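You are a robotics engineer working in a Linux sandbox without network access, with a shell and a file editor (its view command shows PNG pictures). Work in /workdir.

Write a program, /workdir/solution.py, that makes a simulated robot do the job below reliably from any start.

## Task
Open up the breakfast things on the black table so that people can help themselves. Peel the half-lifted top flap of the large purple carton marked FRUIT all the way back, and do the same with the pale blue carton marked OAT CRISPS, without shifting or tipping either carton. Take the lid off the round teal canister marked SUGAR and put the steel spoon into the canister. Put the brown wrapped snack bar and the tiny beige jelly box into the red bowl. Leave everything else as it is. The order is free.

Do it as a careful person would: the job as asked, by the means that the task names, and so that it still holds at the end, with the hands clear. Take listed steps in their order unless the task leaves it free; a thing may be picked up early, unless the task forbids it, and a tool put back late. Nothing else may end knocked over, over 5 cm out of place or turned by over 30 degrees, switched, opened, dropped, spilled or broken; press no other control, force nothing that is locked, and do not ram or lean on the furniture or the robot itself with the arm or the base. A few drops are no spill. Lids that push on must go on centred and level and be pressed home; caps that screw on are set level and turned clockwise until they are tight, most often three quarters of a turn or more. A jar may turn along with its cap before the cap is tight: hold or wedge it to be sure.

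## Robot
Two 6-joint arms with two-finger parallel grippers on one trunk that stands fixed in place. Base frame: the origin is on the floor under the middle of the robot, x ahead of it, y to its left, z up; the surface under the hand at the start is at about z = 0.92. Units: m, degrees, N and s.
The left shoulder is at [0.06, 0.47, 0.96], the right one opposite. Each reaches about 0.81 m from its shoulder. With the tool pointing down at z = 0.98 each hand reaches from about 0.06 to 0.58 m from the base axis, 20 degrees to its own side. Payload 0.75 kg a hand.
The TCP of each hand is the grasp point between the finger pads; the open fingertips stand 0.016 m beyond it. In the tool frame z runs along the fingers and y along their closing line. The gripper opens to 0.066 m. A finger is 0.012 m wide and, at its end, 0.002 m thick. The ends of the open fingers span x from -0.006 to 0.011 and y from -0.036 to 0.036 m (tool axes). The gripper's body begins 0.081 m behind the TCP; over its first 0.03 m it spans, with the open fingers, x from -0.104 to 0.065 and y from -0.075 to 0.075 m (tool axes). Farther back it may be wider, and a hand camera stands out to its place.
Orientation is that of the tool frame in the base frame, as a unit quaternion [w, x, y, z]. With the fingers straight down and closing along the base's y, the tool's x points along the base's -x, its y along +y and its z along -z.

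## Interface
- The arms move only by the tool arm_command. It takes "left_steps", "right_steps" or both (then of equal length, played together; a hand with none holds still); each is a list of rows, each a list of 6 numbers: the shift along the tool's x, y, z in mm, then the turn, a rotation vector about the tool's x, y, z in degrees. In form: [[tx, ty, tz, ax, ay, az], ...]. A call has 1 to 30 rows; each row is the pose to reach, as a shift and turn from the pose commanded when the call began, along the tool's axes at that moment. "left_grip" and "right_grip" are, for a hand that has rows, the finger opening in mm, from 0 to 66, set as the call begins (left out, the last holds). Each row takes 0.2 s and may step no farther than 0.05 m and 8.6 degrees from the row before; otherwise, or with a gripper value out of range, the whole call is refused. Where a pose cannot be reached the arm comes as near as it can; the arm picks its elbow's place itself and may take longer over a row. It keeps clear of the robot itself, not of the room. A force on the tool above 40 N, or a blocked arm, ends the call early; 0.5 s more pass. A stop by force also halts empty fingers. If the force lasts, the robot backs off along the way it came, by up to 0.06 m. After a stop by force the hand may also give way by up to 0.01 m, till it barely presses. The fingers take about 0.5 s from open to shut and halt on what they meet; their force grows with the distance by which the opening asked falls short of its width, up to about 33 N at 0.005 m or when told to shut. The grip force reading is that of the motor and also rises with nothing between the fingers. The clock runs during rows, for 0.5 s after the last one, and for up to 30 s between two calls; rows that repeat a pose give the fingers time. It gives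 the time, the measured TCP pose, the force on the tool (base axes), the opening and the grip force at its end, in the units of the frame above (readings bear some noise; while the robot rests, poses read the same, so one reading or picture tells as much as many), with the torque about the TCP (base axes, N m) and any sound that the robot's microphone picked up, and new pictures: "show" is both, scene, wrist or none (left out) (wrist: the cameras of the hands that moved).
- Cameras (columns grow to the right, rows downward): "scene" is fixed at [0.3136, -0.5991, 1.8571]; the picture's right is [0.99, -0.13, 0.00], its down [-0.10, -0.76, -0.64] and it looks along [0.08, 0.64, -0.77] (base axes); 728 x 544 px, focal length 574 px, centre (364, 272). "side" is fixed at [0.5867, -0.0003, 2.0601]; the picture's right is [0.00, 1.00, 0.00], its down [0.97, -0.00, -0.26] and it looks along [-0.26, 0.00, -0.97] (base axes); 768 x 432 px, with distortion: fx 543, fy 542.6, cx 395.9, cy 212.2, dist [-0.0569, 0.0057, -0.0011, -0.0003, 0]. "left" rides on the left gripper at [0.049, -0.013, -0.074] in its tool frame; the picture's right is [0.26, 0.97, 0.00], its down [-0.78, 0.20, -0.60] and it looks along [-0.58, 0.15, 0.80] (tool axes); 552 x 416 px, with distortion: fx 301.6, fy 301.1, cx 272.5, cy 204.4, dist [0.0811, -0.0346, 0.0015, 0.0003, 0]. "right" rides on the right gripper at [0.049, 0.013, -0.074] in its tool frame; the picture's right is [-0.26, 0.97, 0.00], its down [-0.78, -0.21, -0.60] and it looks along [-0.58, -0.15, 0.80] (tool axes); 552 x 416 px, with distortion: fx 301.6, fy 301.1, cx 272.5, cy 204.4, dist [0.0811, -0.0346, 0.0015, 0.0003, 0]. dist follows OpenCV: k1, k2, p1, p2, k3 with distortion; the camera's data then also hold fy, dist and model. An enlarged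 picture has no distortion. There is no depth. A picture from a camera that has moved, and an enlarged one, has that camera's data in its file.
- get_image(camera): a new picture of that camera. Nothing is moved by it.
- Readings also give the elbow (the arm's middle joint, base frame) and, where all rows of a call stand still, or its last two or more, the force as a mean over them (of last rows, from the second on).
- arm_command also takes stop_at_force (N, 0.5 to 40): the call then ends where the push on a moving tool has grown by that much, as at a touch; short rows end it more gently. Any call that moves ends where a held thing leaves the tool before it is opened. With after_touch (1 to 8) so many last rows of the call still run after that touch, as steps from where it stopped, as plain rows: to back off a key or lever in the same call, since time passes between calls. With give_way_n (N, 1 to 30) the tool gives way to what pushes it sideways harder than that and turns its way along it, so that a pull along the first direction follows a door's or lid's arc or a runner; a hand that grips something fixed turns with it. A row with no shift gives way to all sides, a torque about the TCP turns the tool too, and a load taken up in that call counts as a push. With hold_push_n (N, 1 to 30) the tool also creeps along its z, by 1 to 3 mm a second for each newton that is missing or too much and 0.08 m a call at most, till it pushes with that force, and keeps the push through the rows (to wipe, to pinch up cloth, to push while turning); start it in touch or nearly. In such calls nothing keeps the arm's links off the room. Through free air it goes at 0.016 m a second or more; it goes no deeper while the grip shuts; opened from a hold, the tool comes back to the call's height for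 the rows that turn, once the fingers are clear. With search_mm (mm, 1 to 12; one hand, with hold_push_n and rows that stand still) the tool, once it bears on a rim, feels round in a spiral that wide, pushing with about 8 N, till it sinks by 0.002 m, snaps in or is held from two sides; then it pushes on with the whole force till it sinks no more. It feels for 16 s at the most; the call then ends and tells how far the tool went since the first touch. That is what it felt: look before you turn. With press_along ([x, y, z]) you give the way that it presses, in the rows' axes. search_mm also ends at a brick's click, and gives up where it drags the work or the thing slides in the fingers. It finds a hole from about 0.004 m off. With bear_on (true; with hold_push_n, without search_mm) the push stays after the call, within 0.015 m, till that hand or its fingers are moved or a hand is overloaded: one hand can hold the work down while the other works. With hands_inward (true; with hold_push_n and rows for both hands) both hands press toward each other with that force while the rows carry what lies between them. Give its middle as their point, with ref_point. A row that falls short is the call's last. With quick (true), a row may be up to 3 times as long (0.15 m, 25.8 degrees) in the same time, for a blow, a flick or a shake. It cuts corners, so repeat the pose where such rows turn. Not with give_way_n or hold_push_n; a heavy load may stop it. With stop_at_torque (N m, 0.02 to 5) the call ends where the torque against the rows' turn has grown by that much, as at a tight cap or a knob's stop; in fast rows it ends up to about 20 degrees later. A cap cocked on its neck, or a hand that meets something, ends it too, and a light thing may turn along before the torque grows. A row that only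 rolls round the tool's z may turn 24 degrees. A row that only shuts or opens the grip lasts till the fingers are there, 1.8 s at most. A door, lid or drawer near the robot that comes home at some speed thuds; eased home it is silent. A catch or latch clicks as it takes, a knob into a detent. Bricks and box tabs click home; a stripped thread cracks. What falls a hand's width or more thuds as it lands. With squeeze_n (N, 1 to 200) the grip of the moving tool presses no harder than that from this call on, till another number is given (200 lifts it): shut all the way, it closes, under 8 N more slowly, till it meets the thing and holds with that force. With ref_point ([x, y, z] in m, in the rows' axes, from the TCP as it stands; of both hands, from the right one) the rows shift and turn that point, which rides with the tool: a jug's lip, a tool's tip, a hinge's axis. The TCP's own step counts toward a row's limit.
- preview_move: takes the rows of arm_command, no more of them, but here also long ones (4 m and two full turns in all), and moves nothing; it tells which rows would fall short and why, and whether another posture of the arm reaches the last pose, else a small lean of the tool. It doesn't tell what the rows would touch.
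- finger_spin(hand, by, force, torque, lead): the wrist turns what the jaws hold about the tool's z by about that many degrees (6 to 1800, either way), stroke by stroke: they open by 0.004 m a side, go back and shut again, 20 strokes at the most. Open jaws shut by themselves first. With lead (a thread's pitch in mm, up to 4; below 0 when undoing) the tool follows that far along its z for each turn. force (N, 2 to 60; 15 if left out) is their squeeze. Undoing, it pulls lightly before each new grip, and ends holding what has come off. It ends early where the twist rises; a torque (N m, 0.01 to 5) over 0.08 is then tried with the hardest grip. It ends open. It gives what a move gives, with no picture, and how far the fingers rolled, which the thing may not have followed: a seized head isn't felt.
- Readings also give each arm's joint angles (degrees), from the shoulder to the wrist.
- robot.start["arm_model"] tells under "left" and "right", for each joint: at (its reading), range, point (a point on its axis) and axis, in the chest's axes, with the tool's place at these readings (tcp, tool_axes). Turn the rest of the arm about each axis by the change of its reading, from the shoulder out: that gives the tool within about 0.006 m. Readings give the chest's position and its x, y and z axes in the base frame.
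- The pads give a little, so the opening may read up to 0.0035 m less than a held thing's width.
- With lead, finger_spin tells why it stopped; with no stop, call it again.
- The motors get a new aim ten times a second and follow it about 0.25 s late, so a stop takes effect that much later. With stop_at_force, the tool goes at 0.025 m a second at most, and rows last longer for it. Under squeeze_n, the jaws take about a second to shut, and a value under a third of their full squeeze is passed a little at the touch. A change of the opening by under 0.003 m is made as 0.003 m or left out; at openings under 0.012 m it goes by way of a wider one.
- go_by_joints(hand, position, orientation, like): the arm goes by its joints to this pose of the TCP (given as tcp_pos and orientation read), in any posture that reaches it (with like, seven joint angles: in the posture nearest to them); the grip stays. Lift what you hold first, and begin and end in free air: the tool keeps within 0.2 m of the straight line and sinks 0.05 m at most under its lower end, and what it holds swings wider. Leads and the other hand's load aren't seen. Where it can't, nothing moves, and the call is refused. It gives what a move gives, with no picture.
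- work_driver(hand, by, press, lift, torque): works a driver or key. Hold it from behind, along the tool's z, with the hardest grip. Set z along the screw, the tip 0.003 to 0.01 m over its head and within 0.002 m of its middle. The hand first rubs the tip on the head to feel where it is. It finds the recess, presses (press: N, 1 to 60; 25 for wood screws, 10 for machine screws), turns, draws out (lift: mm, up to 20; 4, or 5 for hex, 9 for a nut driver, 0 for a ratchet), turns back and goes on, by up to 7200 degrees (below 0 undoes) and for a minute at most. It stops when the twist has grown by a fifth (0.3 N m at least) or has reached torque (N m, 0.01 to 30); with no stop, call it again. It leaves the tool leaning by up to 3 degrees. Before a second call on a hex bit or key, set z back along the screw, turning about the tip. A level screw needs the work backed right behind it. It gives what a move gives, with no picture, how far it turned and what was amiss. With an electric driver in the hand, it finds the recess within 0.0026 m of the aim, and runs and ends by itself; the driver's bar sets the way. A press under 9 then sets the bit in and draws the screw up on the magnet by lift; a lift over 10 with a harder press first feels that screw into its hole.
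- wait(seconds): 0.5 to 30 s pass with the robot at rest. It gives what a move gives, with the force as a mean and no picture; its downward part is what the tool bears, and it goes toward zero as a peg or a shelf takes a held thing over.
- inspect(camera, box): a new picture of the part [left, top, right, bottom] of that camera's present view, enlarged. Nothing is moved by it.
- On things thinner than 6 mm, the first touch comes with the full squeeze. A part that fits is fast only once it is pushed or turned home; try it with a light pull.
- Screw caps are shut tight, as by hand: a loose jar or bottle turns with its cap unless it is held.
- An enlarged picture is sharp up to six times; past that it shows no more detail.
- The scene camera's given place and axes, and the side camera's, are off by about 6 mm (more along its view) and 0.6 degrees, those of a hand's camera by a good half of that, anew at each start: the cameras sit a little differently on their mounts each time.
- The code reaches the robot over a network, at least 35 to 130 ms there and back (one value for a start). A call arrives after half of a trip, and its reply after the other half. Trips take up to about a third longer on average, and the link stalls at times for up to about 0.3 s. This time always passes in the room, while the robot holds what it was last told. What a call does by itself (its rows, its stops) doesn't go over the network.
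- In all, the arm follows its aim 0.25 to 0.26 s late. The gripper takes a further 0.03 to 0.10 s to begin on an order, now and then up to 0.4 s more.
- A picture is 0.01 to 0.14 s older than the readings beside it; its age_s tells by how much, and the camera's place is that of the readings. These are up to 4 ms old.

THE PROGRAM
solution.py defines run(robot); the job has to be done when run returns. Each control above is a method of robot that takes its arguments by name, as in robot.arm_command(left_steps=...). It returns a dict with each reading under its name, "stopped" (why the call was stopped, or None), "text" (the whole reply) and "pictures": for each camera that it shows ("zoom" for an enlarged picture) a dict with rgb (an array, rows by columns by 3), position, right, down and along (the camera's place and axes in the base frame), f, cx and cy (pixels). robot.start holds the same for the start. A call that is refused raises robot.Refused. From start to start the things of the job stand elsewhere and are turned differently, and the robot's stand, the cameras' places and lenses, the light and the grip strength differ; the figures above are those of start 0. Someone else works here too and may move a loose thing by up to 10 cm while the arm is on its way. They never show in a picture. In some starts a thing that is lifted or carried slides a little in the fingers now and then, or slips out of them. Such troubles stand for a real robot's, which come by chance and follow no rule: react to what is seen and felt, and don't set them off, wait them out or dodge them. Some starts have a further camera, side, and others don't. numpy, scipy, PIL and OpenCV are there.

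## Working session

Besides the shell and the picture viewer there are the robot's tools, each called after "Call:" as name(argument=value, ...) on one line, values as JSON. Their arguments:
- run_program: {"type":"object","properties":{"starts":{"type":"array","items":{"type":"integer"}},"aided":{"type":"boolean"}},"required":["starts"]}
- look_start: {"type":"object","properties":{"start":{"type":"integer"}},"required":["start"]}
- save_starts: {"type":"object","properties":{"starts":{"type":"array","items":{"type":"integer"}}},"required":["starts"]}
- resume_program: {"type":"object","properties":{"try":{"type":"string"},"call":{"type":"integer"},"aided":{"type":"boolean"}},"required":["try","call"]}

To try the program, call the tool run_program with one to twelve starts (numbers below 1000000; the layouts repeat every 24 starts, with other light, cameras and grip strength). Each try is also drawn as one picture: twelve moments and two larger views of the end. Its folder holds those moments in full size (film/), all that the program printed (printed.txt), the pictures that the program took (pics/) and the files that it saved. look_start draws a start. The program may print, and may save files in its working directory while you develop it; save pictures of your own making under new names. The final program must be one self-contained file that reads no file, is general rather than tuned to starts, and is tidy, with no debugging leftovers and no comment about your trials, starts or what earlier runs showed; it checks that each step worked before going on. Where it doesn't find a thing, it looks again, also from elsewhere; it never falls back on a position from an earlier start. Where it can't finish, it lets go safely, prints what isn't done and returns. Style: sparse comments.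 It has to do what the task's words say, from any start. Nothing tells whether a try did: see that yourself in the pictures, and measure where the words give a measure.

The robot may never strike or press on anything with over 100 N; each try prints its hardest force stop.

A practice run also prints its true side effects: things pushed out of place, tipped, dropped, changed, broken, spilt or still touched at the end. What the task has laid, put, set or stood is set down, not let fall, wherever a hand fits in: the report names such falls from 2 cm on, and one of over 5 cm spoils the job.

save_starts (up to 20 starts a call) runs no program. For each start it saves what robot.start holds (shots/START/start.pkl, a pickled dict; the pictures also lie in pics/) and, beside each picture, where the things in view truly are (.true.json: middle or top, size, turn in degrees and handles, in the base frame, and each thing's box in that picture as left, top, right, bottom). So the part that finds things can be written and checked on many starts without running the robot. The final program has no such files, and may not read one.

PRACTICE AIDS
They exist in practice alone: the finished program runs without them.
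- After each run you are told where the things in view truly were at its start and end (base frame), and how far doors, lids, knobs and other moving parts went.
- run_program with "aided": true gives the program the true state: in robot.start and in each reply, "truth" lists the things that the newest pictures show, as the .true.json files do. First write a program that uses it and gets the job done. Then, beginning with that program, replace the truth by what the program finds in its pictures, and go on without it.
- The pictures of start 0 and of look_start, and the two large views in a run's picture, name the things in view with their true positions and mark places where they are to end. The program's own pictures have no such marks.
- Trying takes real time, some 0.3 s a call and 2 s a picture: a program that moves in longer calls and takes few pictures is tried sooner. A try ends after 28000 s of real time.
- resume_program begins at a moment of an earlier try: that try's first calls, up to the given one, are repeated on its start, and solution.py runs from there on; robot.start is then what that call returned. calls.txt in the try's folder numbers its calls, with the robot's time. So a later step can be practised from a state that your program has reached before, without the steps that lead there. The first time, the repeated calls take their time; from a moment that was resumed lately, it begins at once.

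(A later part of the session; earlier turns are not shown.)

```bash
cd /workdir; cat src/f_arm.py src/e_kinematics.py
```

```text
class Setback(Exception):
    """A step did not go as planned and has to be begun again."""


class Impasse(Setback):
    """A step cannot be done as things stand."""


class FixedCamera:
    spread = np.r_[[0.6 * DEG] * 3, [0.008] * 3]
    drift = np.zeros(6)

    def __init__(self, name):
        self.name, self.error = name, np.zeros(6)

    def reading(self, view):
        return view.origin, view.axes

    def place(self, reading, error):
        return reading[0] + error[3:], reading[1] @ turn(error[:3]).T


class Arm:
    """An arm with its camera. Poses and joint angles are true ones: readings corrected by six offsets and a shift."""
    spread = np.r_[np.array([1, 0.5, 0.5, 3, 2, 2.5]) * DEG, 0.003, 0.004, 0.003]
    drift = np.r_[np.array([0.03, 0.03, 0.03, 0.1, 0.1, 0.1]) * DEG, [0.0004] * 3]

    def __init__(self, robot, name, things):
        start = robot.start
        self.robot, self.name, self.things = robot, name, things
        self.shoulder = np.add(start['chest position'], start['arm_model'][name]['point'][1])
        self.side = np.sign(self.shoulder[1])
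        self.error, self.load = np.zeros(9), None
        self.note(start)
        self.home, self.aim, self.bias = self.read, self.read, np.zeros(6)
        pos, axes = forward(self.shoulder, self.read)[:2]
        view = View(start['pictures'][name])
        self.lens, self.lens_axes, self.lens_error = (view.origin - pos) @ axes, view.axes @ axes, np.zeros(3)
        view.origin, view.axes = self.lens, self.lens_axes
        for side in (-1, 1):
            view.hidden |= view.region(finger(WIDE, side), 0.003)
        self.window = view

    def note(self, reply):
        w, *xyz = reply[f'{self.name}_orientation']
        self.read = inverse(self.shoulder, np.array(reply[f'{self.name}_tcp_pos']), Rotation.from_quat([*xyz, w]).as_matrix())
        self.opening, self.squeeze = reply[f'{self.name}_opening'], reply[f'{self.name}_grasp_force']

    def base(self, error=None):
        error = self.error if error is None else error
        return error[6:] + forward(self.shoulder, self.home)[0] - forward(0, self.home + error[:6])[0]

    @property
    def joints(self):
        return self.read + self.error[:6]

    @property
    def pose(self):
        return forward(self.base(), self.joints)[:2]

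    def reading(self, view):
        axes = view.axes.T @ self.lens_axes
        return inverse(self.shoulder, view.origin - axes @ self.lens, axes)

    def place(self, reading, error):
        pos, axes = forward(self.base(error), reading + error[:6])[:2]
        return pos + axes @ (self.lens + self.lens_error), self.lens_axes @ axes.T

    def find_lens(self, views):
        """Find where the camera sits on the hand from the edges of the open fingers."""
        view, tone = self.window, np.mean([each.tone for each in views], axis=0)
        lines = []
        for side in (-1, 1):
            corners = finger(WIDE, side, (0, 0.032, 0.045))
            lines += [np.linspace(corners[a], corners[b], 14)[1:-1] for a, b in ((8, 0), (0, 2), (3, 7))]
        points = np.vstack(lines)
        along = np.repeat([np.subtract(*view.project(line[[0, -1]])) for line in lines], 12, axis=0)
        across = along[:, ::-1] * [1, -1] / norm(along)[:, None]
        for step, blur in ((0.0015, 2.5), (0.0002, 0.7)):
            soft = cv2.GaussianBlur(tone, (0, 0), blur)
            shifts = self.lens_error + step * np.array(list(product(range(-7, 8), repeat=3)))
            pixels = view.project(points - shifts[:, None])
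            slope = norm(view.sample(soft, pixels + across * (blur + 0.5)) - view.sample(soft, pixels - across * (blur + 0.5)))
            self.lens_error = shifts[np.sqrt(slope).mean(1).argmax()]

    def balls(self, q, hand=None, base=None):
        """Centres and radii of balls that fill the arm, its hand and its load."""
        hand = self.hand() if hand is None else hand
        base = self.base() if base is None else base
        pos, axes, elbow, wrist = forward(base, q)
        share = np.arange(1, 9)[:, None] / 8
        links = np.vstack([base + share * (elbow - base), elbow + share * (wrist - elbow)])
        return np.vstack([hand[:, :3] @ axes.T + pos, links]), np.r_[hand[:, 3], np.full(len(links), 0.04)]

    def hand(self):
        load = [] if self.load is None else [np.c_[self.load, np.zeros(len(self.load))]]
        return np.vstack([hand_balls(self.opening), *load])

    def solve(self, pos, axes):
        """Joint angles for this pose, or None if it is out of reach."""
        q = inverse(self.base(), pos, axes)
        read = q - self.error[:6]
        return q if ((read > JOINT_RANGE[0]) & (read < JOINT_RANGE[1])).all() else None

    def clearance(self, path, hand=None, touch=()):
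        """The least gap along a path of joint angles. Fingers and load may touch the things named, or the table."""
        if any(q is None for q in path):
            return -1.0
        hand, base = self.hand() if hand is None else hand, self.base()
        points, radii = (np.concatenate(part) for part in zip(*(self.balls(q, hand, base) for q in path)))
        near = points[:, 2] < TABLE + 0.36
        points, radii = points[near], radii[near]
        x, y, z = points.T
        gaps = {name: thing.gap(points) for name, thing in self.things.items()}
        gaps.update(table=np.where(x > 0.2, z - TABLE, 1), clutter=np.maximum(y - WORK_AREA[0, 1], z - TABLE - 0.17))
        return min((gap - radii)[(radii > 0) | (name not in touch)].min(initial=0.08) for name, gap in gaps.items())

    def room(self, poses, hand=None, touch=()):
        return self.clearance([self.solve(*pose) for pose in poses], hand, touch)

    def sight(self, pos, axes, points, skip):
        """The share of the points that the camera would see from this pose, past the open fingers and the things."""
        local = (points - pos) @ axes
        seen = (self.window.sample(self.window.hidden, self.window.project(local), 1)[0] < 0.5) & (self.window.depth(local) > 0.05)
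        rays = np.linspace(points, pos + axes @ self.lens, 16)[1:].reshape(-1, 3)
        for name, thing in self.things.items():
            if name not in skip:
                seen &= (thing.gap(rays) > 0.004).reshape(15, -1).all(0)
        return seen.mean()

    def vantage(self, points, choices, skip=(), ranges=(0.22, 0.29, 0.36)):
        """The posture with the best view of the points, among choices of tool axes that are given with a cost."""
        middle, options = (points.min(0) + points.max(0)) / 2, []
        for (cost, axes), distance, slant in product(choices, ranges, (0.25, 0.45)):
            pos = middle - axes @ (self.lens + distance * np.array([-slant, 0.1 * self.side, 1]) / np.hypot(1, slant))
            q = self.solve(pos, axes)
            if q is not None:
                options.append((cost + distance + 0.03 * norm(q - self.joints), (pos, axes)))
        pose, _ = cheapest(options, lambda pose: 2 - 2 * self.sight(*pose, points, skip) if self.room([pose]) > 0.03 else np.inf)
        if pose is None:
            raise Setback(f'no place to look from for the {self.name} arm')
        return self.solve(*pose)

    def bearing(self, point):
        return np.arctan2(*(point - self.shoulder)[1::-1])

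    def lag(self, way):
        """How far the command must lead each joint to turn it this way. The shoulder's friction grows with its load."""
        pos, _, elbow, wrist = forward(0, self.read)
        lever = norm((0.36 * elbow + 0.43 * wrist + 0.21 * pos)[:2])
        return self.bias + (0.17 - np.array([0.3, 0.4 + 5 * lever, 1.05, 0.35, 0.4, 0.3]) * (way < 0)) * DEG

    def play(self, path, rest=1, grip=None, **options):
        """One call through these joint angles, after rows that take up the joints' play. Returns why it was stopped."""
        start, way = self.read, path[-1] - self.joints
        lead = np.clip(self.aim - start, self.lag(-1) - 0.4 * DEG, self.lag(1) + 0.4 * DEG)
        lead = np.where(abs(way) > 0.25 * DEG, self.lag(way), lead)
        aims = [*np.linspace(self.aim, start + lead, int(abs(start + lead - self.aim).max() / (1.5 * DEG) + 1.6))[1:],
                *(q - self.error[:6] + lead for q in path)]
        pos0, axes0 = forward(0, self.aim)[:2]
        rows = [np.r_[(pos - pos0) @ axes0 * 1000, turn_vector(axes0.T @ axes) / DEG].tolist()
                for pos, axes, *_ in (forward(0, aim) for aim in aims)]
        options[f'{self.name}_steps'] = rows + rows[-1:] * rest
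        if grip is not None:
            options[f'{self.name}_grip'] = float(np.clip(grip, 0, WIDE) * 1000)
        reply = self.robot.arm_command(**options)
        self.note(reply)
        if reply['stopped'] or 'commanded pose' in reply['text']:
            self.aim = self.read
        else:
            self.aim, moved = aims[-1], self.read - start
            self.bias += 0.35 * np.clip(self.aim - self.read - self.lag(moved), -DEG, DEG) * (abs(moved) > 0.3 * DEG)
        return reply['stopped']

    def move(self, path, **options):
        stopped = self.play(path, **options)
        if stopped:
            raise Setback(f'the {self.name} arm {stopped}')

    def sweep(self, between, stride, **options):
        """Follow between(share), which leads from the present joint angles to the goal, in rows of a safe length."""
        for _ in range(8):
            way = between()
            poses = [forward(0, way(share)) for share in np.linspace(0, 1, 25)]
            rows = int(24 * max(max(norm(a[0] - b[0]) / stride, norm(turn_vector(a[1].T @ b[1])) / (6.8 * DEG))
                                for a, b in zip(poses, poses[1:]))) + 1
            self.move([way(k / rows) for k in range(1, min(rows, 17) + 1)], **options)
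            if rows <= 17:
                return

    def swing(self, goal, **options):
        def between():
            start = self.joints
            return lambda share: start + share * (goal - start)
        self.sweep(between, 0.045 if self.load is None else 0.03, **options)

    def line(self, goal, goal_axes=None, stride=0.025, **options):
        goal_axes = self.pose[1] if goal_axes is None else goal_axes

        def between():
            (pos, axes), base = self.pose, self.base()
            spin = turn_vector(goal_axes @ axes.T)
            return lambda share: inverse(base, pos + share * (goal - pos), turn(share * spin) @ axes)
        self.sweep(between, stride, **options)

    def glide(self, start, end, step, lag=1.0):
        """Go from pose to pose in short calls, which make up for the joints' lag. Returns the way left if held back."""
        length = norm(end[0] - start[0])
        along = (end[0] - start[0]) / max(length, 1e-9)
        for pose in poses_between(start, end, int(length / step) + 1)[1:]:
            before = self.pose[0]
            self.line(*pose, stride=step * 0.6)
            if (pose[0] - self.pose[0]) @ along > lag and (self.pose[0] - before) @ along < 0.0012:
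                return norm(end[0] - self.pose[0])
        return 0.0

    def settle(self, pose, within):
        target = pose[0]
        for _ in range(3):
            if norm(self.pose[0] - pose[0]) > within:
                self.line(target, pose[1])
                target = target + (pose[0] - self.pose[0]) * 0.6

    def sink(self, height):
        """Go on down to this height of the TCP, unless the fingers land on something first."""
        for step in (0.001, 0.003, 0.003):
            pos = self.pose[0]
            if pos[2] < height + 0.001:
                return
            self.line(np.r_[pos[:2], height - step])
            if step > 0.001 and self.pose[0][2] > pos[2] - 0.0005:
                return

    def nod(self, drop):
        """Lower the fingers by the wrist alone, which has the least play."""
        pos, axes = self.pose
        side = np.cross(UP, axes[:, 2])
        nodded = turn(side / norm(side) ** 2 * drop / HAND) @ axes
        self.move([inverse(self.base(), pos + HAND * (nodded - axes)[:, 2], nodded)])

    def grip(self, opening, force=200):
        """Set the fingers. A thing that shifts between them may end the call, so it is repeated."""
        for _ in range(3):
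            if not self.play([self.joints], rest=4, grip=opening, squeeze_n=force):
                return

    def pinch(self, start, least, force):
        """Shut the fingers on a soft thing step by step, until they press with about this force."""
        opening = start
        while opening > least:
            self.grip(opening)
            if self.squeeze > force * 0.7:
                return
            if self.squeeze < force * 0.15:
                opening -= 0.0031
            else:
                step = (force - self.squeeze) / 2000
                self.grip(opening + 0.0035)
                opening -= step

    def withdraw(self):
        pos, axes = self.pose
        moves = [(UP - axes[:, 2]) * 0.036, UP * 0.01 - axes[:, 2] * 0.055, UP * 0.06, UP * 0.03]
        ways = [poses_between((pos, axes), (pos + move, axes), 3)[1:] for move in moves]
        gaps = [self.room(way) + self.room(way[-1:]) for way in ways]
        if self.room([(pos, axes)]) < 0.03 and max(gaps) > -1:
            self.line(*ways[np.argmax(gaps)][-1], stride=0.012)

    def raised(self, q):
        """Some postures above this one."""
        pos, axes = forward(self.base(), q)[:2]
        lifts = [(0, 0.06), (0, 0.13), (0.06, 0.06), (0.07, 0.16), (0.14, 0.12), (0.14, 0.24)]
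        back = (self.shoulder - pos) * [1, 1, 0] / norm((self.shoulder - pos)[:2])
        found = [self.solve(pos + back * away + UP * rise, axes) for away, rise in lifts]
        return [each for each in found if each is not None]

    def route(self, goal):
        """The postures on the shortest way to the goal that keeps clear of the things."""
        start, hand = self.joints, self.hand()
        high = [(start + goal) / 2 * [1, 0, 0, 0, 1, 1] + [0, lean, bend, 0, 0, 0] for lean, bend in ((-0.3, 1.2), (-0.1, 0.8))]
        routes = [[start, *first, *middle, *last, goal] for first in [[]] + [[q] for q in self.raised(start)]
                  for middle in [[]] + [[q] for q in high] for last in [[]] + [[q] for q in self.raised(goal)]]
        routes.sort(key=lambda route: sum(0.1 + norm(step * [3, 3, 2, 1, 1, 0.5]) for step in np.diff(route, axis=0)))
        needs = [min(0.035, self.clearance([q], hand) - 0.003) for q in (start, goal)]
        legs = {}

        def spare(a, b):
            key = a.tobytes() + b.tobytes()
            if key not in legs:
                need = min(needs[0] if a is start else 0.035, needs[1] if b is goal else 0.035)
                legs[key] = self.clearance(np.linspace(a, b, int(norm(b - a) / 0.06) + 3), hand) - need
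            return legs[key]

        for slack in (0, 0.015):
            for route in routes:
                if all(spare(a, b) > -slack for a, b in zip(route, route[1:])):
                    return route[1:]
        raise Setback(f'no clear way for the {self.name} arm')

    def travel(self, goal, **options):
        if goal is None:
            raise Setback(f'a pose is out of reach of the {self.name} arm')
        for q in self.route(goal):
            self.swing(q, **options)


# ---------------------------------------------------------------- the arms

UPPER_ARM, FOREARM, HAND = 0.3059, 0.300, 0.1998
JOINT_RANGE = np.array([[-170, -85, 22, -160, 14, -168], [170, 77, 150, 160, 121, 168]]) * DEG
WIDE, TIP_X, TIP_Z = 0.066, 0.0032, 0.016


def pointing(azimuth, pitch, roll=0.0):
    """Tool axes that point along an azimuth and below the level by a pitch."""
    return rot(2, azimuth) @ rot(1, np.pi / 2 + pitch) @ rot(2, roll)


def poses_between(start, end, steps):
    spin = turn_vector(end[1] @ start[1].T)
    return [(start[0] + share * (end[0] - start[0]), turn(share * spin) @ start[1]) for share in np.linspace(0, 1, steps + 1)]


def forward(shoulder, q):
    """TCP, tool axes, elbow and wrist at these joint angles."""
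    upper, fore = rot(2, q[0]) @ rot(1, q[1]), rot(2, q[0]) @ rot(1, q[1] + q[2])
    axes = fore @ rot(2, q[3]) @ rot(1, q[4]) @ rot(2, q[5])
    elbow = shoulder + UPPER_ARM * upper[:, 2]
    wrist = elbow + FOREARM * fore[:, 2]
    return wrist + HAND * axes[:, 2], axes, elbow, wrist


def inverse(shoulder, pos, axes):
    v = pos - HAND * axes[:, 2] - shoulder
    bend = np.arccos(np.clip((v @ v - UPPER_ARM ** 2 - FOREARM ** 2) / (2 * UPPER_ARM * FOREARM), -1, 1))
    waist = np.arctan2(v[1], v[0])
    lean = np.arctan2(norm(v[:2]), v[2]) - np.arctan2(FOREARM * np.sin(bend), UPPER_ARM + FOREARM * np.cos(bend))
    m = (rot(2, waist) @ rot(1, lean + bend)).T @ axes
    return np.array([waist, lean, bend, np.arctan2(m[1, 2], m[0, 2]), np.arccos(np.clip(m[2, 2], -1, 1)),
                     np.arctan2(m[2, 1], -m[2, 0])])


def finger(opening, side, depths=np.arange(7) * 0.012):
    """Points along the four long edges of one finger, in the tool frame, by their depth behind its tip."""
    return np.array([[TIP_X + sign * (0.0048 + flare * d), side * (opening / 2 + y + splay * d), TIP_Z - d]
                     for d in depths for sign in (-1, 1) for flare, y, splay in ((0.348, 0, 0.094), (0.21, 0.0027, 0.41))])


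def hand_balls(opening):
    """The gripper as rows of x, y, z and radius in the tool frame."""
    fingers = np.vstack([finger(opening, -1), finger(opening, 1)])
    body = [[0, y, -0.085, 0.026] for y in (-0.055, -0.028, 0, 0.028, 0.055)]
    body += [[0.053, y, -0.084, 0.018] for y in (-0.015, 0.015)]
    body += [[0.035, 0, -0.105, 0.022], [-0.008, 0, -0.118, 0.035], [-0.05, 0, -0.125, 0.02],
             [-0.088, 0, -0.118, 0.034], [0, 0, -0.16, 0.032], [0, 0, -0.2, 0.038]]
    return np.vstack([np.c_[fingers, np.zeros(len(fingers))], body])
```

```bash
cd /workdir; cat src/g_world.py src/h_plan.py
```

```text
# ---------------------------------------------------------------- what is where

LANDMARKS = ('bowl', 'canister', 'fruit')
GOOD_FIT = {'bowl': 0.55, 'canister': 0.5, 'fruit': 0.35, 'oat': 0.4, 'lid': 0.5, 'bar': 0.35, 'jelly': 0.55, 'spoon': 0.55}
VESSELS = {'bar': ('bowl', 0.028, 0.045), 'jelly': ('bowl', 0.016, 0.055), 'lid': ('canister', LID_SEAT, 0.035)}


class World:
    """Estimates the places of the things and the errors of all cameras together, as one Kalman filter."""

    def __init__(self, robot):
        self.robot, self.things, self.aligned, self.pushed = robot, {}, set(), set()
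        self.arms = {name: Arm(robot, name, self.things) for name in ('left', 'right')}
        self.fixed = [name for name in robot.start['pictures'] if name in ('scene', 'side')]
        self.cameras = {**self.arms, **{name: FixedCamera(name) for name in self.fixed}}
        self.models = {name: Thing(name, UP * TABLE, size=SIZES.get(name, ())) for name in COLOUR}
        spreads = {**{name: camera.spread for name, camera in self.cameras.items()}, **{name: np.ones(4) for name in COLOUR}}
        self.cov = np.diag(np.concatenate(list(spreads.values())) ** 2)
        ends = np.cumsum([len(spread) for spread in spreads.values()])
        self.pending = np.zeros(len(self.cov))
        self.index = {name: np.arange(end - len(spread), end) for (name, spread), end in zip(spreads.items(), ends)}

    def put(self, thing, spread=0.03):
        """Enter a thing at a new and still uncertain place."""
        k = self.index[thing.name]
        self.things[thing.name] = thing
        self.cov[k], self.cov[:, k], self.pending[k] = 0, 0, 0
        self.cov[k, k] = np.array([spread, spread, 0.03 if thing.name in CARTONS else 0.3, 0.03]) ** 2

    def snap(self, name):
        camera = self.cameras[name]
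        view = View(self.robot.get_image(camera=name)['pictures'][name])
        view.camera, view.reading = camera, camera.reading(view)
        view.origin, view.axes = camera.place(view.reading, camera.error)
        for arm in self.arms.values():
            if arm is camera:
                view.opening, view.load = arm.opening, arm.load
            else:
                centres, radii = arm.balls(arm.joints)
                view.hide_balls(centres, radii + 0.012)
        return view

    def prepare(self, view):
        camera = view.camera
        view.origin, view.axes = camera.place(view.reading, camera.error)
        if camera.name in self.arms:
            pos, axes = forward(camera.base(), view.reading + camera.error[:6])[:2]
            load = [] if view.load is None else [(view.load, 0.008)]
            for points, grow in [(finger(view.opening, side), 0.0015) for side in (-1, 1)] + load:
                view.hidden |= view.region(points @ axes.T + pos, grow)
        view.classify()

    def hidden(self, view, thing, everything=False):
        """The pixels of a view in which other things stand before this one, or anywhere."""
        foot = np.array([[*view.origin[:2], TABLE + 0.01]])
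        before = [other for name, other in self.things.items() if name not in (thing.name, thing.inside)
                  and (everything or other.inside == thing.name or other.gap(foot) < thing.gap(foot))]
        return np.any([view.hidden] + [view.silhouette(other, 0.004) for other in before], axis=0)

    def search(self, thing, views, everything=False, within=9.0):
        return Search(thing, views, [self.hidden(view, thing, everything) for view in views], within)

    def align(self, views):
        """First bearings for cameras that may still be some degrees off."""
        sightings = []
        for name in LANDMARKS:
            model = self.things.get(name, self.models[name])
            fits = [(view, Search(model, [view], [view.hidden]).anywhere()) for view in views]
            fits = [(view, fit) for view, fit in fits if merit(fit) > GOOD_FIT[name] and fit.seen > 0.45]
            if fits:
                middle = np.median([fit.pos for _, fit in fits], axis=0)
                if name not in self.things:
                    self.put(min((fit for _, fit in fits), key=lambda fit: norm(fit.pos - middle)))
                sightings += [(view, fit) for view, fit in fits if norm(fit.pos - self.things[name].pos) < 0.08]
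        self.adjust(views, sightings)
        self.aligned |= {view.camera.name for view, _ in sightings}

    def locate(self, name, views):
        """Whether the views show the thing, at its last place or at a new one."""
        known, need = self.things.get(name), GOOD_FIT[name]
        if not known:
            return self.discover(self.models[name], views)
        search = self.search(known, views)
        shown = [quality for quality, share, pixels in search.marks(known) if share > 0.2 or pixels > 1000]
        if not shown:
            return False
        still, fit = search.judge([*known.pos[:2], known.yaw]), search.nearby()
        if fit.quality > max(need, still.quality + 0.15) and fit.seen > 0.45:
            self.put(fit)
            return True
        return still.quality > need or self.discover(known, views, 0.16) or max(shown) > need + 0.1

    def discover(self, last, views, within=9.0):
        """Look for a thing at a new place: on the table, or else in or on the vessel that can take it."""
        name = last.name
        homes = [(replace(last, pos=np.r_[last.pos[:2], TABLE], inside=''), within)]
        vessel, height, play = VESSELS.get(name, ('', 0, 0))
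        if vessel in self.things:
            homes.append((replace(last, pos=self.things[vessel].pos + UP * height, inside=vessel), play))
        sizes = [SIZES[name], tuple(np.take(SIZES[name], [0, 2, 1]))] if name == 'jelly' else [last.size]
        for model, radius in homes:
            fits = [self.search(replace(model, size=size), views, True, radius).anywhere() if name not in LANDMARKS
                    else Search(model, views, [view.hidden for view in views], radius).anywhere() for size in sizes]
            fit = max(fits, key=lambda fit: merit(fit) + 0.08 * (fit.size == sizes[0]))
            core = (fit.outline() + fit.outline().mean(0)) / 2
            free = fit.inside or all(other.gap(core).min() > -0.006 for other in self.things.values() if other.name != name)
            if merit(fit) > GOOD_FIT[name] + 0.05 and fit.seen > 0.45 and free:
                self.put(fit)
                return True
        return False

    def lose(self, thing):
        """Forget where a thing is, apart from a hint."""
        self.things.pop(thing.name, None)
        self.models[thing.name] = replace(thing, pos=np.r_[thing.pos[:2], TABLE], inside='')

    def find_flap(self, name, views):
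        """Set a flap to the angle at which it covers the most bare card."""
        carton, k = self.things[name], self.index[name][3]
        cards = [np.where(view.masks['beige'] | view.masks['brown'], 1, -1) * view.pixel_size(carton.pos) ** 1.5
                 * ~(self.hidden(view, carton) | view.region(carton.world(block(*carton.size)))) for view in views]
        self.things[name] = max((replace(carton, flap=angle) for angle in np.arange(10, 173, 2) * DEG), key=lambda each: sum(
            view.total(card, each.world(each.shells()[1])) for view, card in zip(views, cards)))
        self.cov[k], self.cov[:, k], self.cov[k, k] = 0, 0, 0.1 ** 2

    def study(self, views, names):
        """Update the estimate from these views; returns the names of the things that they show."""
        for view in views:
            self.prepare(view)
            k = self.index[view.camera.name]
            self.cov[k, k] += view.camera.drift ** 2
        if any(view.camera.name not in self.aligned for view in views):
            self.align(views)
        found = [name for name in COLOUR if name in names and self.locate(name, views)]
        sightings = []
        for name in found:
            k = self.index[name]
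            self.cov[k, k] += np.array([0.001, 0.001, 0.005, 0]) ** 2
            if name in self.pushed:
                self.find_flap(name, views)
                self.pushed.remove(name)
            thing = self.things[name]
            sightings += [(view, thing) for view, (quality, share, pixels) in zip(views, self.search(thing, views).marks(thing))
                          if (share > 0.15 or pixels > 1000) and quality > 0.2]
        self.cov, self.pending = self.adjust(views, sightings), 0 * self.pending
        return found

    def adjust(self, views, sightings):
        """Move cameras and things until the outlines lie on the edges in the views. Returns the new covariance."""
        prior = np.linalg.inv(self.cov)
        masks = [self.hidden(view, thing) for view, thing in sightings]
        for turn_number, reach in enumerate((10, 10, 7, 5, 3, 2, 2)):
            normal, pull = prior.copy(), -prior @ self.pending
            for (view, first), hidden in zip(sightings, masks):
                k = np.r_[self.index[view.camera.name], self.index[first.name]]
                slopes, misses = self.edge_terms(view, first if turn_number == 0 else None, first.name, hidden, reach)
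                normal[np.ix_(k, k)] += slopes.T @ slopes
                pull[k] += slopes.T @ misses
            step = np.linalg.solve(normal, pull)
            self.pending += step
            for name, camera in self.cameras.items():
                camera.error = camera.error + step[self.index[name]]
            for name, thing in self.things.items():
                self.things[name] = thing.shifted(step[self.index[name]])
        for view in views:
            view.origin, view.axes = view.camera.place(view.reading, view.camera.error)
        return np.linalg.inv(normal)

    def edge_terms(self, view, guess, name, hidden, reach):
        """Weighted distances from one outline to its edges, and their slopes over the camera's and the thing's values."""
        camera, thing = view.camera, self.things[name]
        view.origin, view.axes = camera.place(view.reading, camera.error)
        guess = guess or thing
        mix, normals = view.contour(guess, hidden)
        if len(mix) < 8:
            return np.zeros((0, len(camera.error) + 4)), np.zeros(0)
        eye, moved = guess.local(view.origin), copy(view)

        def across(change, base=thing):
            moved.origin, moved.axes = camera.place(view.reading, camera.error + change[:-4])
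            each = base.shifted(change[-4:])
            return (moved.project(mix @ each.world(np.vstack(each.shells() + each.details(eye)))) * normals).sum(1)

        steps = np.eye(len(camera.error) + 4) * 1e-5
        corners = guess.world(np.vstack(guess.shells() + guess.details(eye)))
        offsets, found = view.edges(view.project(mix @ corners), normals, reach)
        now = across(0 * steps[0])
        slopes = np.transpose([across(step) - now for step in steps]) / 1e-5
        misses = across(0 * steps[0], guess) + offsets - now
        noise = np.hypot(0.6, 0.0007 / view.pixel_size(thing.pos)) * max(1, len(mix) / 25) ** 0.5
        weight = found / noise / np.hypot(1, offsets / (reach / 3.5))
        return slopes * weight[:, None], misses * weight

    def streak(self, view):
        """The share of the canister's mouth in which something stands out from its dark inside."""
        mouth = view.region(self.things['canister'].world(SHAPES['rim'] * [0.8, 0.8, 1])) & ~view.hidden
        return (view.contrast()[mouth] > 1.5).sum() / max(mouth.sum(), 500)

    def clutter(self, views, radius, cell=0.002):
        """Points on the table's plane, and the share of a disc around each that does not look like bare table."""
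        plane = table_grid(cell, 0.15)
        total, weights = 0.2, 1
        for view in views:
            pixels = view.project(plane)
            hidden = np.any([view.hidden] + [view.silhouette(thing, 0.004) for thing in self.things.values()], axis=0)
            shown = ndimage.binary_erosion((view.sample(hidden, pixels, 1) < 0.1) & (view.depth(plane) > 0.02), iterations=4)
            colour = np.log(view.sample(view.balanced, pixels) + 0.05)
            light = ndimage.grey_opening(colour.mean(2), 11)
            tint = norm(cv2.blur(colour - colour.mean(2, keepdims=True), (7, 7)))
            rough = ndimage.gaussian_gradient_magnitude(light, 1.5) / cell
            odd = np.clip(np.max([tint / 0.03 - 1.3, rough / 40 - 0.2, light / 0.2 - 3], axis=0), 0, 1)
            weight = shown * 0.02 / view.pixel_size(plane.mean((0, 1)))
            total, weights = total + weight * odd, weights + weight
        disc = cv2.getStructuringElement(cv2.MORPH_ELLIPSE, (2 * int(radius / cell) + 1,) * 2)
        return plane[::5, ::5].reshape(-1, 3), cv2.filter2D(total / weights, -1, disc / disc.sum())[::5, ::5].ravel()


# ---------------------------------------------------------------- plans

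def stretch_cost(q):
    """A nearly straight arm moves less truly and feels less."""
    return max(0, 55 - q[2] / DEG) ** 2 / 900


def flap_tip(arm):
    """The end of the lower finger while the open hand lies on its side."""
    return np.array([TIP_X, -arm.side * (WIDE / 2 + 0.0013), TIP_Z])


def flap_line(carton):
    """The way of a fingertip, as x and z from the hinge: in under the flap, over the hinge below the tuck tab, and down."""
    width = carton.size[0]
    height = max(0.009, width * np.sin(min(carton.flap, 70 * DEG)) - 0.024)
    return np.array([(-width - 0.09, height + 0.01), (-width - 0.025, height), (0.019 - width, height),
                     (-0.015, width - 0.018), (0.019, width - 0.016), (width - 0.013, 0.02), (width - 0.02, 0.008)])


def flap_poses(arm, carton, style):
    y, azimuth, pitch = style
    axes = pointing(azimuth, pitch * DEG, arm.side * np.pi / 2)
    return [(carton.world([x + carton.size[0] / 2, y, z + carton.size[2]]) - axes @ flap_tip(arm), axes) for x, z in flap_line(carton)]


def flap_style(arm, carton):
    """Where along the flap the finger works, from which side and how steeply."""
    planner = copy(arm)
    planner.things = {**arm.things, carton.name: replace(carton, flap=FLAP_OPEN)}
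    side = np.sign(arm.shoulder[1] - carton.pos[1])
    options = [(3 * y + 0.15 * share + (pitch - 26) / 100, (y * side, arm.bearing(carton.pos) * share, pitch))
               for y, share, pitch in product((0.02, 0.04, 0.055), (0, 0.35, 0.7, 1), (26, 29))]

    def extra(style):
        path = [planner.solve(*pose) for pose in flap_poses(arm, carton, style)]
        cost = squeeze_cost(planner.clearance(path, hand_balls(WIDE), (carton.name,)), 0.003, 0.02)
        return cost if cost == np.inf else cost + stretch_cost(path[-2])
    return cheapest(options, extra)[0]


def backed_off(pos, axes):
    return pos + (UP - axes[:, 2]) * 0.036, axes


@dataclass
class Hold:
    """A way to take a thing: TCP and tool axes in its frame, the axes once the jaws have squared it up, and its width."""
    point: np.ndarray
    axes: np.ndarray
    squared: np.ndarray
    width: float

    def poses(self, thing):
        """The pose above the thing and the pose at it."""
        pose = thing.world(self.point), rot(2, thing.yaw) @ self.axes
        return backed_off(*pose), pose

    def placed(self, pos, axes):
        return pos + axes @ self.point, axes @ self.squared

    def left(self, thing, pos, axes):
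        """The thing as the tool leaves it at this pose."""
        frame = axes @ self.squared.T
        return replace(thing, pos=pos - frame @ self.point, yaw=np.arctan2(frame[1, 0], frame[0, 0]))

    def load(self, thing):
        points = np.vstack(thing.shells())
        return (points[::len(points) // 40 + 1] - self.point) @ self.squared

    @property
    def opening(self):
        return min(WIDE, self.width + 0.028)


def holds(thing):
    """Ways to take a thing, each with a cost."""
    ways, tilts, skews = [(0, 0, 0.0)], np.arange(-55, 56, 11), [(0, 0)]
    if thing.name == 'lid':
        spot, floor = (0, 0, 0.036), 0.0265
        ways = [(angle, 0.021, 0) for angle in range(0, 180, 20)]
        tilts = np.arange(-44, 45, 11)
    elif thing.name == 'spoon':
        spot, floor = (-0.05, 0, 0.0055), 0
        ways, tilts, skews = [(0, 0.01, 0)], np.arange(-35, 1, 7), [(0, 0), (-12, 0), (12, 0), (0, -6), (0, 6)]
    else:
        length, width, height = thing.size
        spot, floor = (0, 0, max(height - 0.014, height / 2)), 0.002
        ways = [(0, width, 0.6 * (width > 0.04))] + [(90, length, 0.6)] * (length < 0.06)
        skews = list(product((0, -13, 13, -26, 26), (0, -10, 10, -20, 20)))
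    options = []
    for (angle, width, cost), flip, tilt, (twist, lean) in product(ways, (0, np.pi), tilts, skews):
        squared = rot(2, angle * DEG) @ rot(1, np.pi + tilt * DEG) @ rot(2, flip)
        axes = rot(2, twist * DEG) @ squared @ rot(0, lean * DEG)
        point = spot - axes[:, 2] * (TIP_Z - min(0.011, spot[2]))
        corners = np.vstack([finger(width, side, [0]) for side in (-1, 1)]) @ axes.T + point
        point[2] += max(0, floor - corners[:, 2].min())
        if thing.size:
            width = max(width, np.ptp(block(*thing.size) @ axes[:, 1])) if thing.name == 'jelly' else width
        if width < WIDE - 0.008:
            liked = -21 if thing.name == 'spoon' else 0
            options.append((cost + ((tilt - liked) / 55) ** 2 + abs(twist) / 40 + abs(lean) / 20, Hold(point, axes, squared, width)))
    return options


def bowl_floor(bowl, points):
    """Height of the bowl's inside under each point."""
    radius, height = PROFILES['bowl'][:-1].T
    return bowl.pos[2] + np.interp(norm((points - bowl.pos)[:, :2]) + 0.002, radius, np.maximum(height + 0.003, 0.007))


def rests_in_bowl(thing, bowl, other):
    """Places for a thing in the bowl: in the middle, or beside what is there. Each is a cost and a way down."""
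    if other:
        yaws = other.yaw + np.arange(4) * np.pi / 2
        spots = [(yaw, other.world([0, side * (other.size[1] / 2 + 0.003 + abs(block(*thing.size) @ rot(2, yaw - other.yaw)[1]).max()), 0]))
                 for yaw in yaws for side in (-1, 1)]
    else:
        spots = [(yaw, bowl.pos) for yaw in np.arange(0, 360, 15) * DEG]
    options = []
    for yaw, pos in spots:
        points = replace(thing, pos=pos * [1, 1, 0], yaw=yaw).outline()
        pos = np.r_[pos[:2], (bowl_floor(bowl, points) - points[:, 2]).max()]
        options.append((15 * norm((pos - bowl.pos)[:2]), [(pos + UP * 0.06, rot(2, yaw)), (pos, rot(2, yaw))]))
    return options


def spots_for_lid(arm, points, clutter):
    """The best few places for the lid on the table, each with a cost."""
    radius = PROFILES['lid'][0, 0]
    cost = 25 * clutter + norm(points - arm.things['canister'].pos) + 40 * np.maximum(0, norm(points - arm.shoulder) - 0.5)
    for name, thing in arm.things.items():
        if name != 'lid':
            plenty = 0.05 if name in ('spoon', 'bowl') else 0.03
            gap = np.min([thing.gap(points + UP * height) for height in (0.005, 0.045)], axis=0) - radius
            cost += 2 * np.clip(1 - gap / plenty, 0, 2) ** 2 + 99 * (gap < 0.008)
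    spots = []
    for k in np.argsort(cost)[:200]:
        if cost[k] < 9 and all(norm(points[k] - spot) > 0.025 for _, spot in spots):
            spots.append((cost[k], points[k]))
    return spots[:6]


def rests_on_table(spots):
    return [(cost, [(spot + UP * 0.06, rot(2, yaw)), (spot, rot(2, yaw))])
            for (cost, spot), yaw in product(spots, np.arange(0, 360, 20) * DEG)]


def rests_in_canister(canister):
    """Ways for the spoon to go in upright and to end leaning, with its tip on the floor."""
    options, tip = [], np.array([SIZES['spoon'][0] / 2, 0, 0.012])
    for spin, side, lean in product(np.arange(0, 360, 15), (0, -45, 45, -90, 90, 180), (26, 18)):
        upright, away = rot(2, spin * DEG) @ rot(1, np.pi / 2), rot(2, (spin + 180 + side) * DEG)
        tips = canister.pos + UP * 0.165, canister.pos + UP * 0.009 - away[:, 0] * 0.021
        frames = [turn(away[:, 1] * angle * DEG) @ upright for angle in (4, lean)]
        options.append((abs(side) / 400 + (26 - lean) / 50, [(point - axes @ tip, axes) for point, axes in zip(tips, frames)]))
    return options


def best_rest(arm, thing, hold, rests, touch):
    """The tool's poses above and at the best of the rests, and its cost."""
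    load, hand = hold.load(thing), hand_balls(hold.width + 0.01)
    load = np.c_[load, np.zeros(len(load))]
    options = []
    for cost, way in rests:
        poses = [hold.placed(*pose) for pose in way]
        path = [arm.solve(*pose) for pose in poses]
        if all(q is not None for q in path):
            options.append((cost + 0.08 * abs(path[1][3]) + 0.03 * abs(path[1][5]) + 0.2 * norm(path[1] - path[0]) + stretch_cost(path[1]), poses))

    def extra(poses):
        path = [arm.solve(*pose) for pose in poses_between(*poses, 3)]
        return squeeze_cost(min(arm.clearance(path, hand, touch[1:]), arm.clearance(path, load, touch) + 0.005), 0.002, 0.015)
    return cheapest(options, extra)


def best_hold(arm, thing, rests, touch):
    """The best hold for taking a thing to one of the rests."""
    planner = copy(arm)
    planner.things = {name: other for name, other in arm.things.items() if name != thing.name}
    options = []
    for cost, hold in holds(thing):
        path = [arm.solve(*pose) for pose in hold.poses(thing)]
        if all(q is not None for q in path):
            options.append((cost + 0.08 * abs(path[1][3]) + 0.04 * abs(path[1][5]) + 0.2 * norm(path[1] - path[0]) + stretch_cost(path[1]), hold))
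    least, own = min((cost for cost, _ in rests), default=0), ('table', thing.name, thing.inside)

    def extra(hold):
        cost = squeeze_cost(arm.room(poses_between(*hold.poses(thing), 2), hand_balls(hold.opening), own), 0.003, 0.02)
        return cost if cost == np.inf else cost + best_rest(planner, thing, hold, rests, touch)[1] - least
    return cheapest(options, extra)[0]
```

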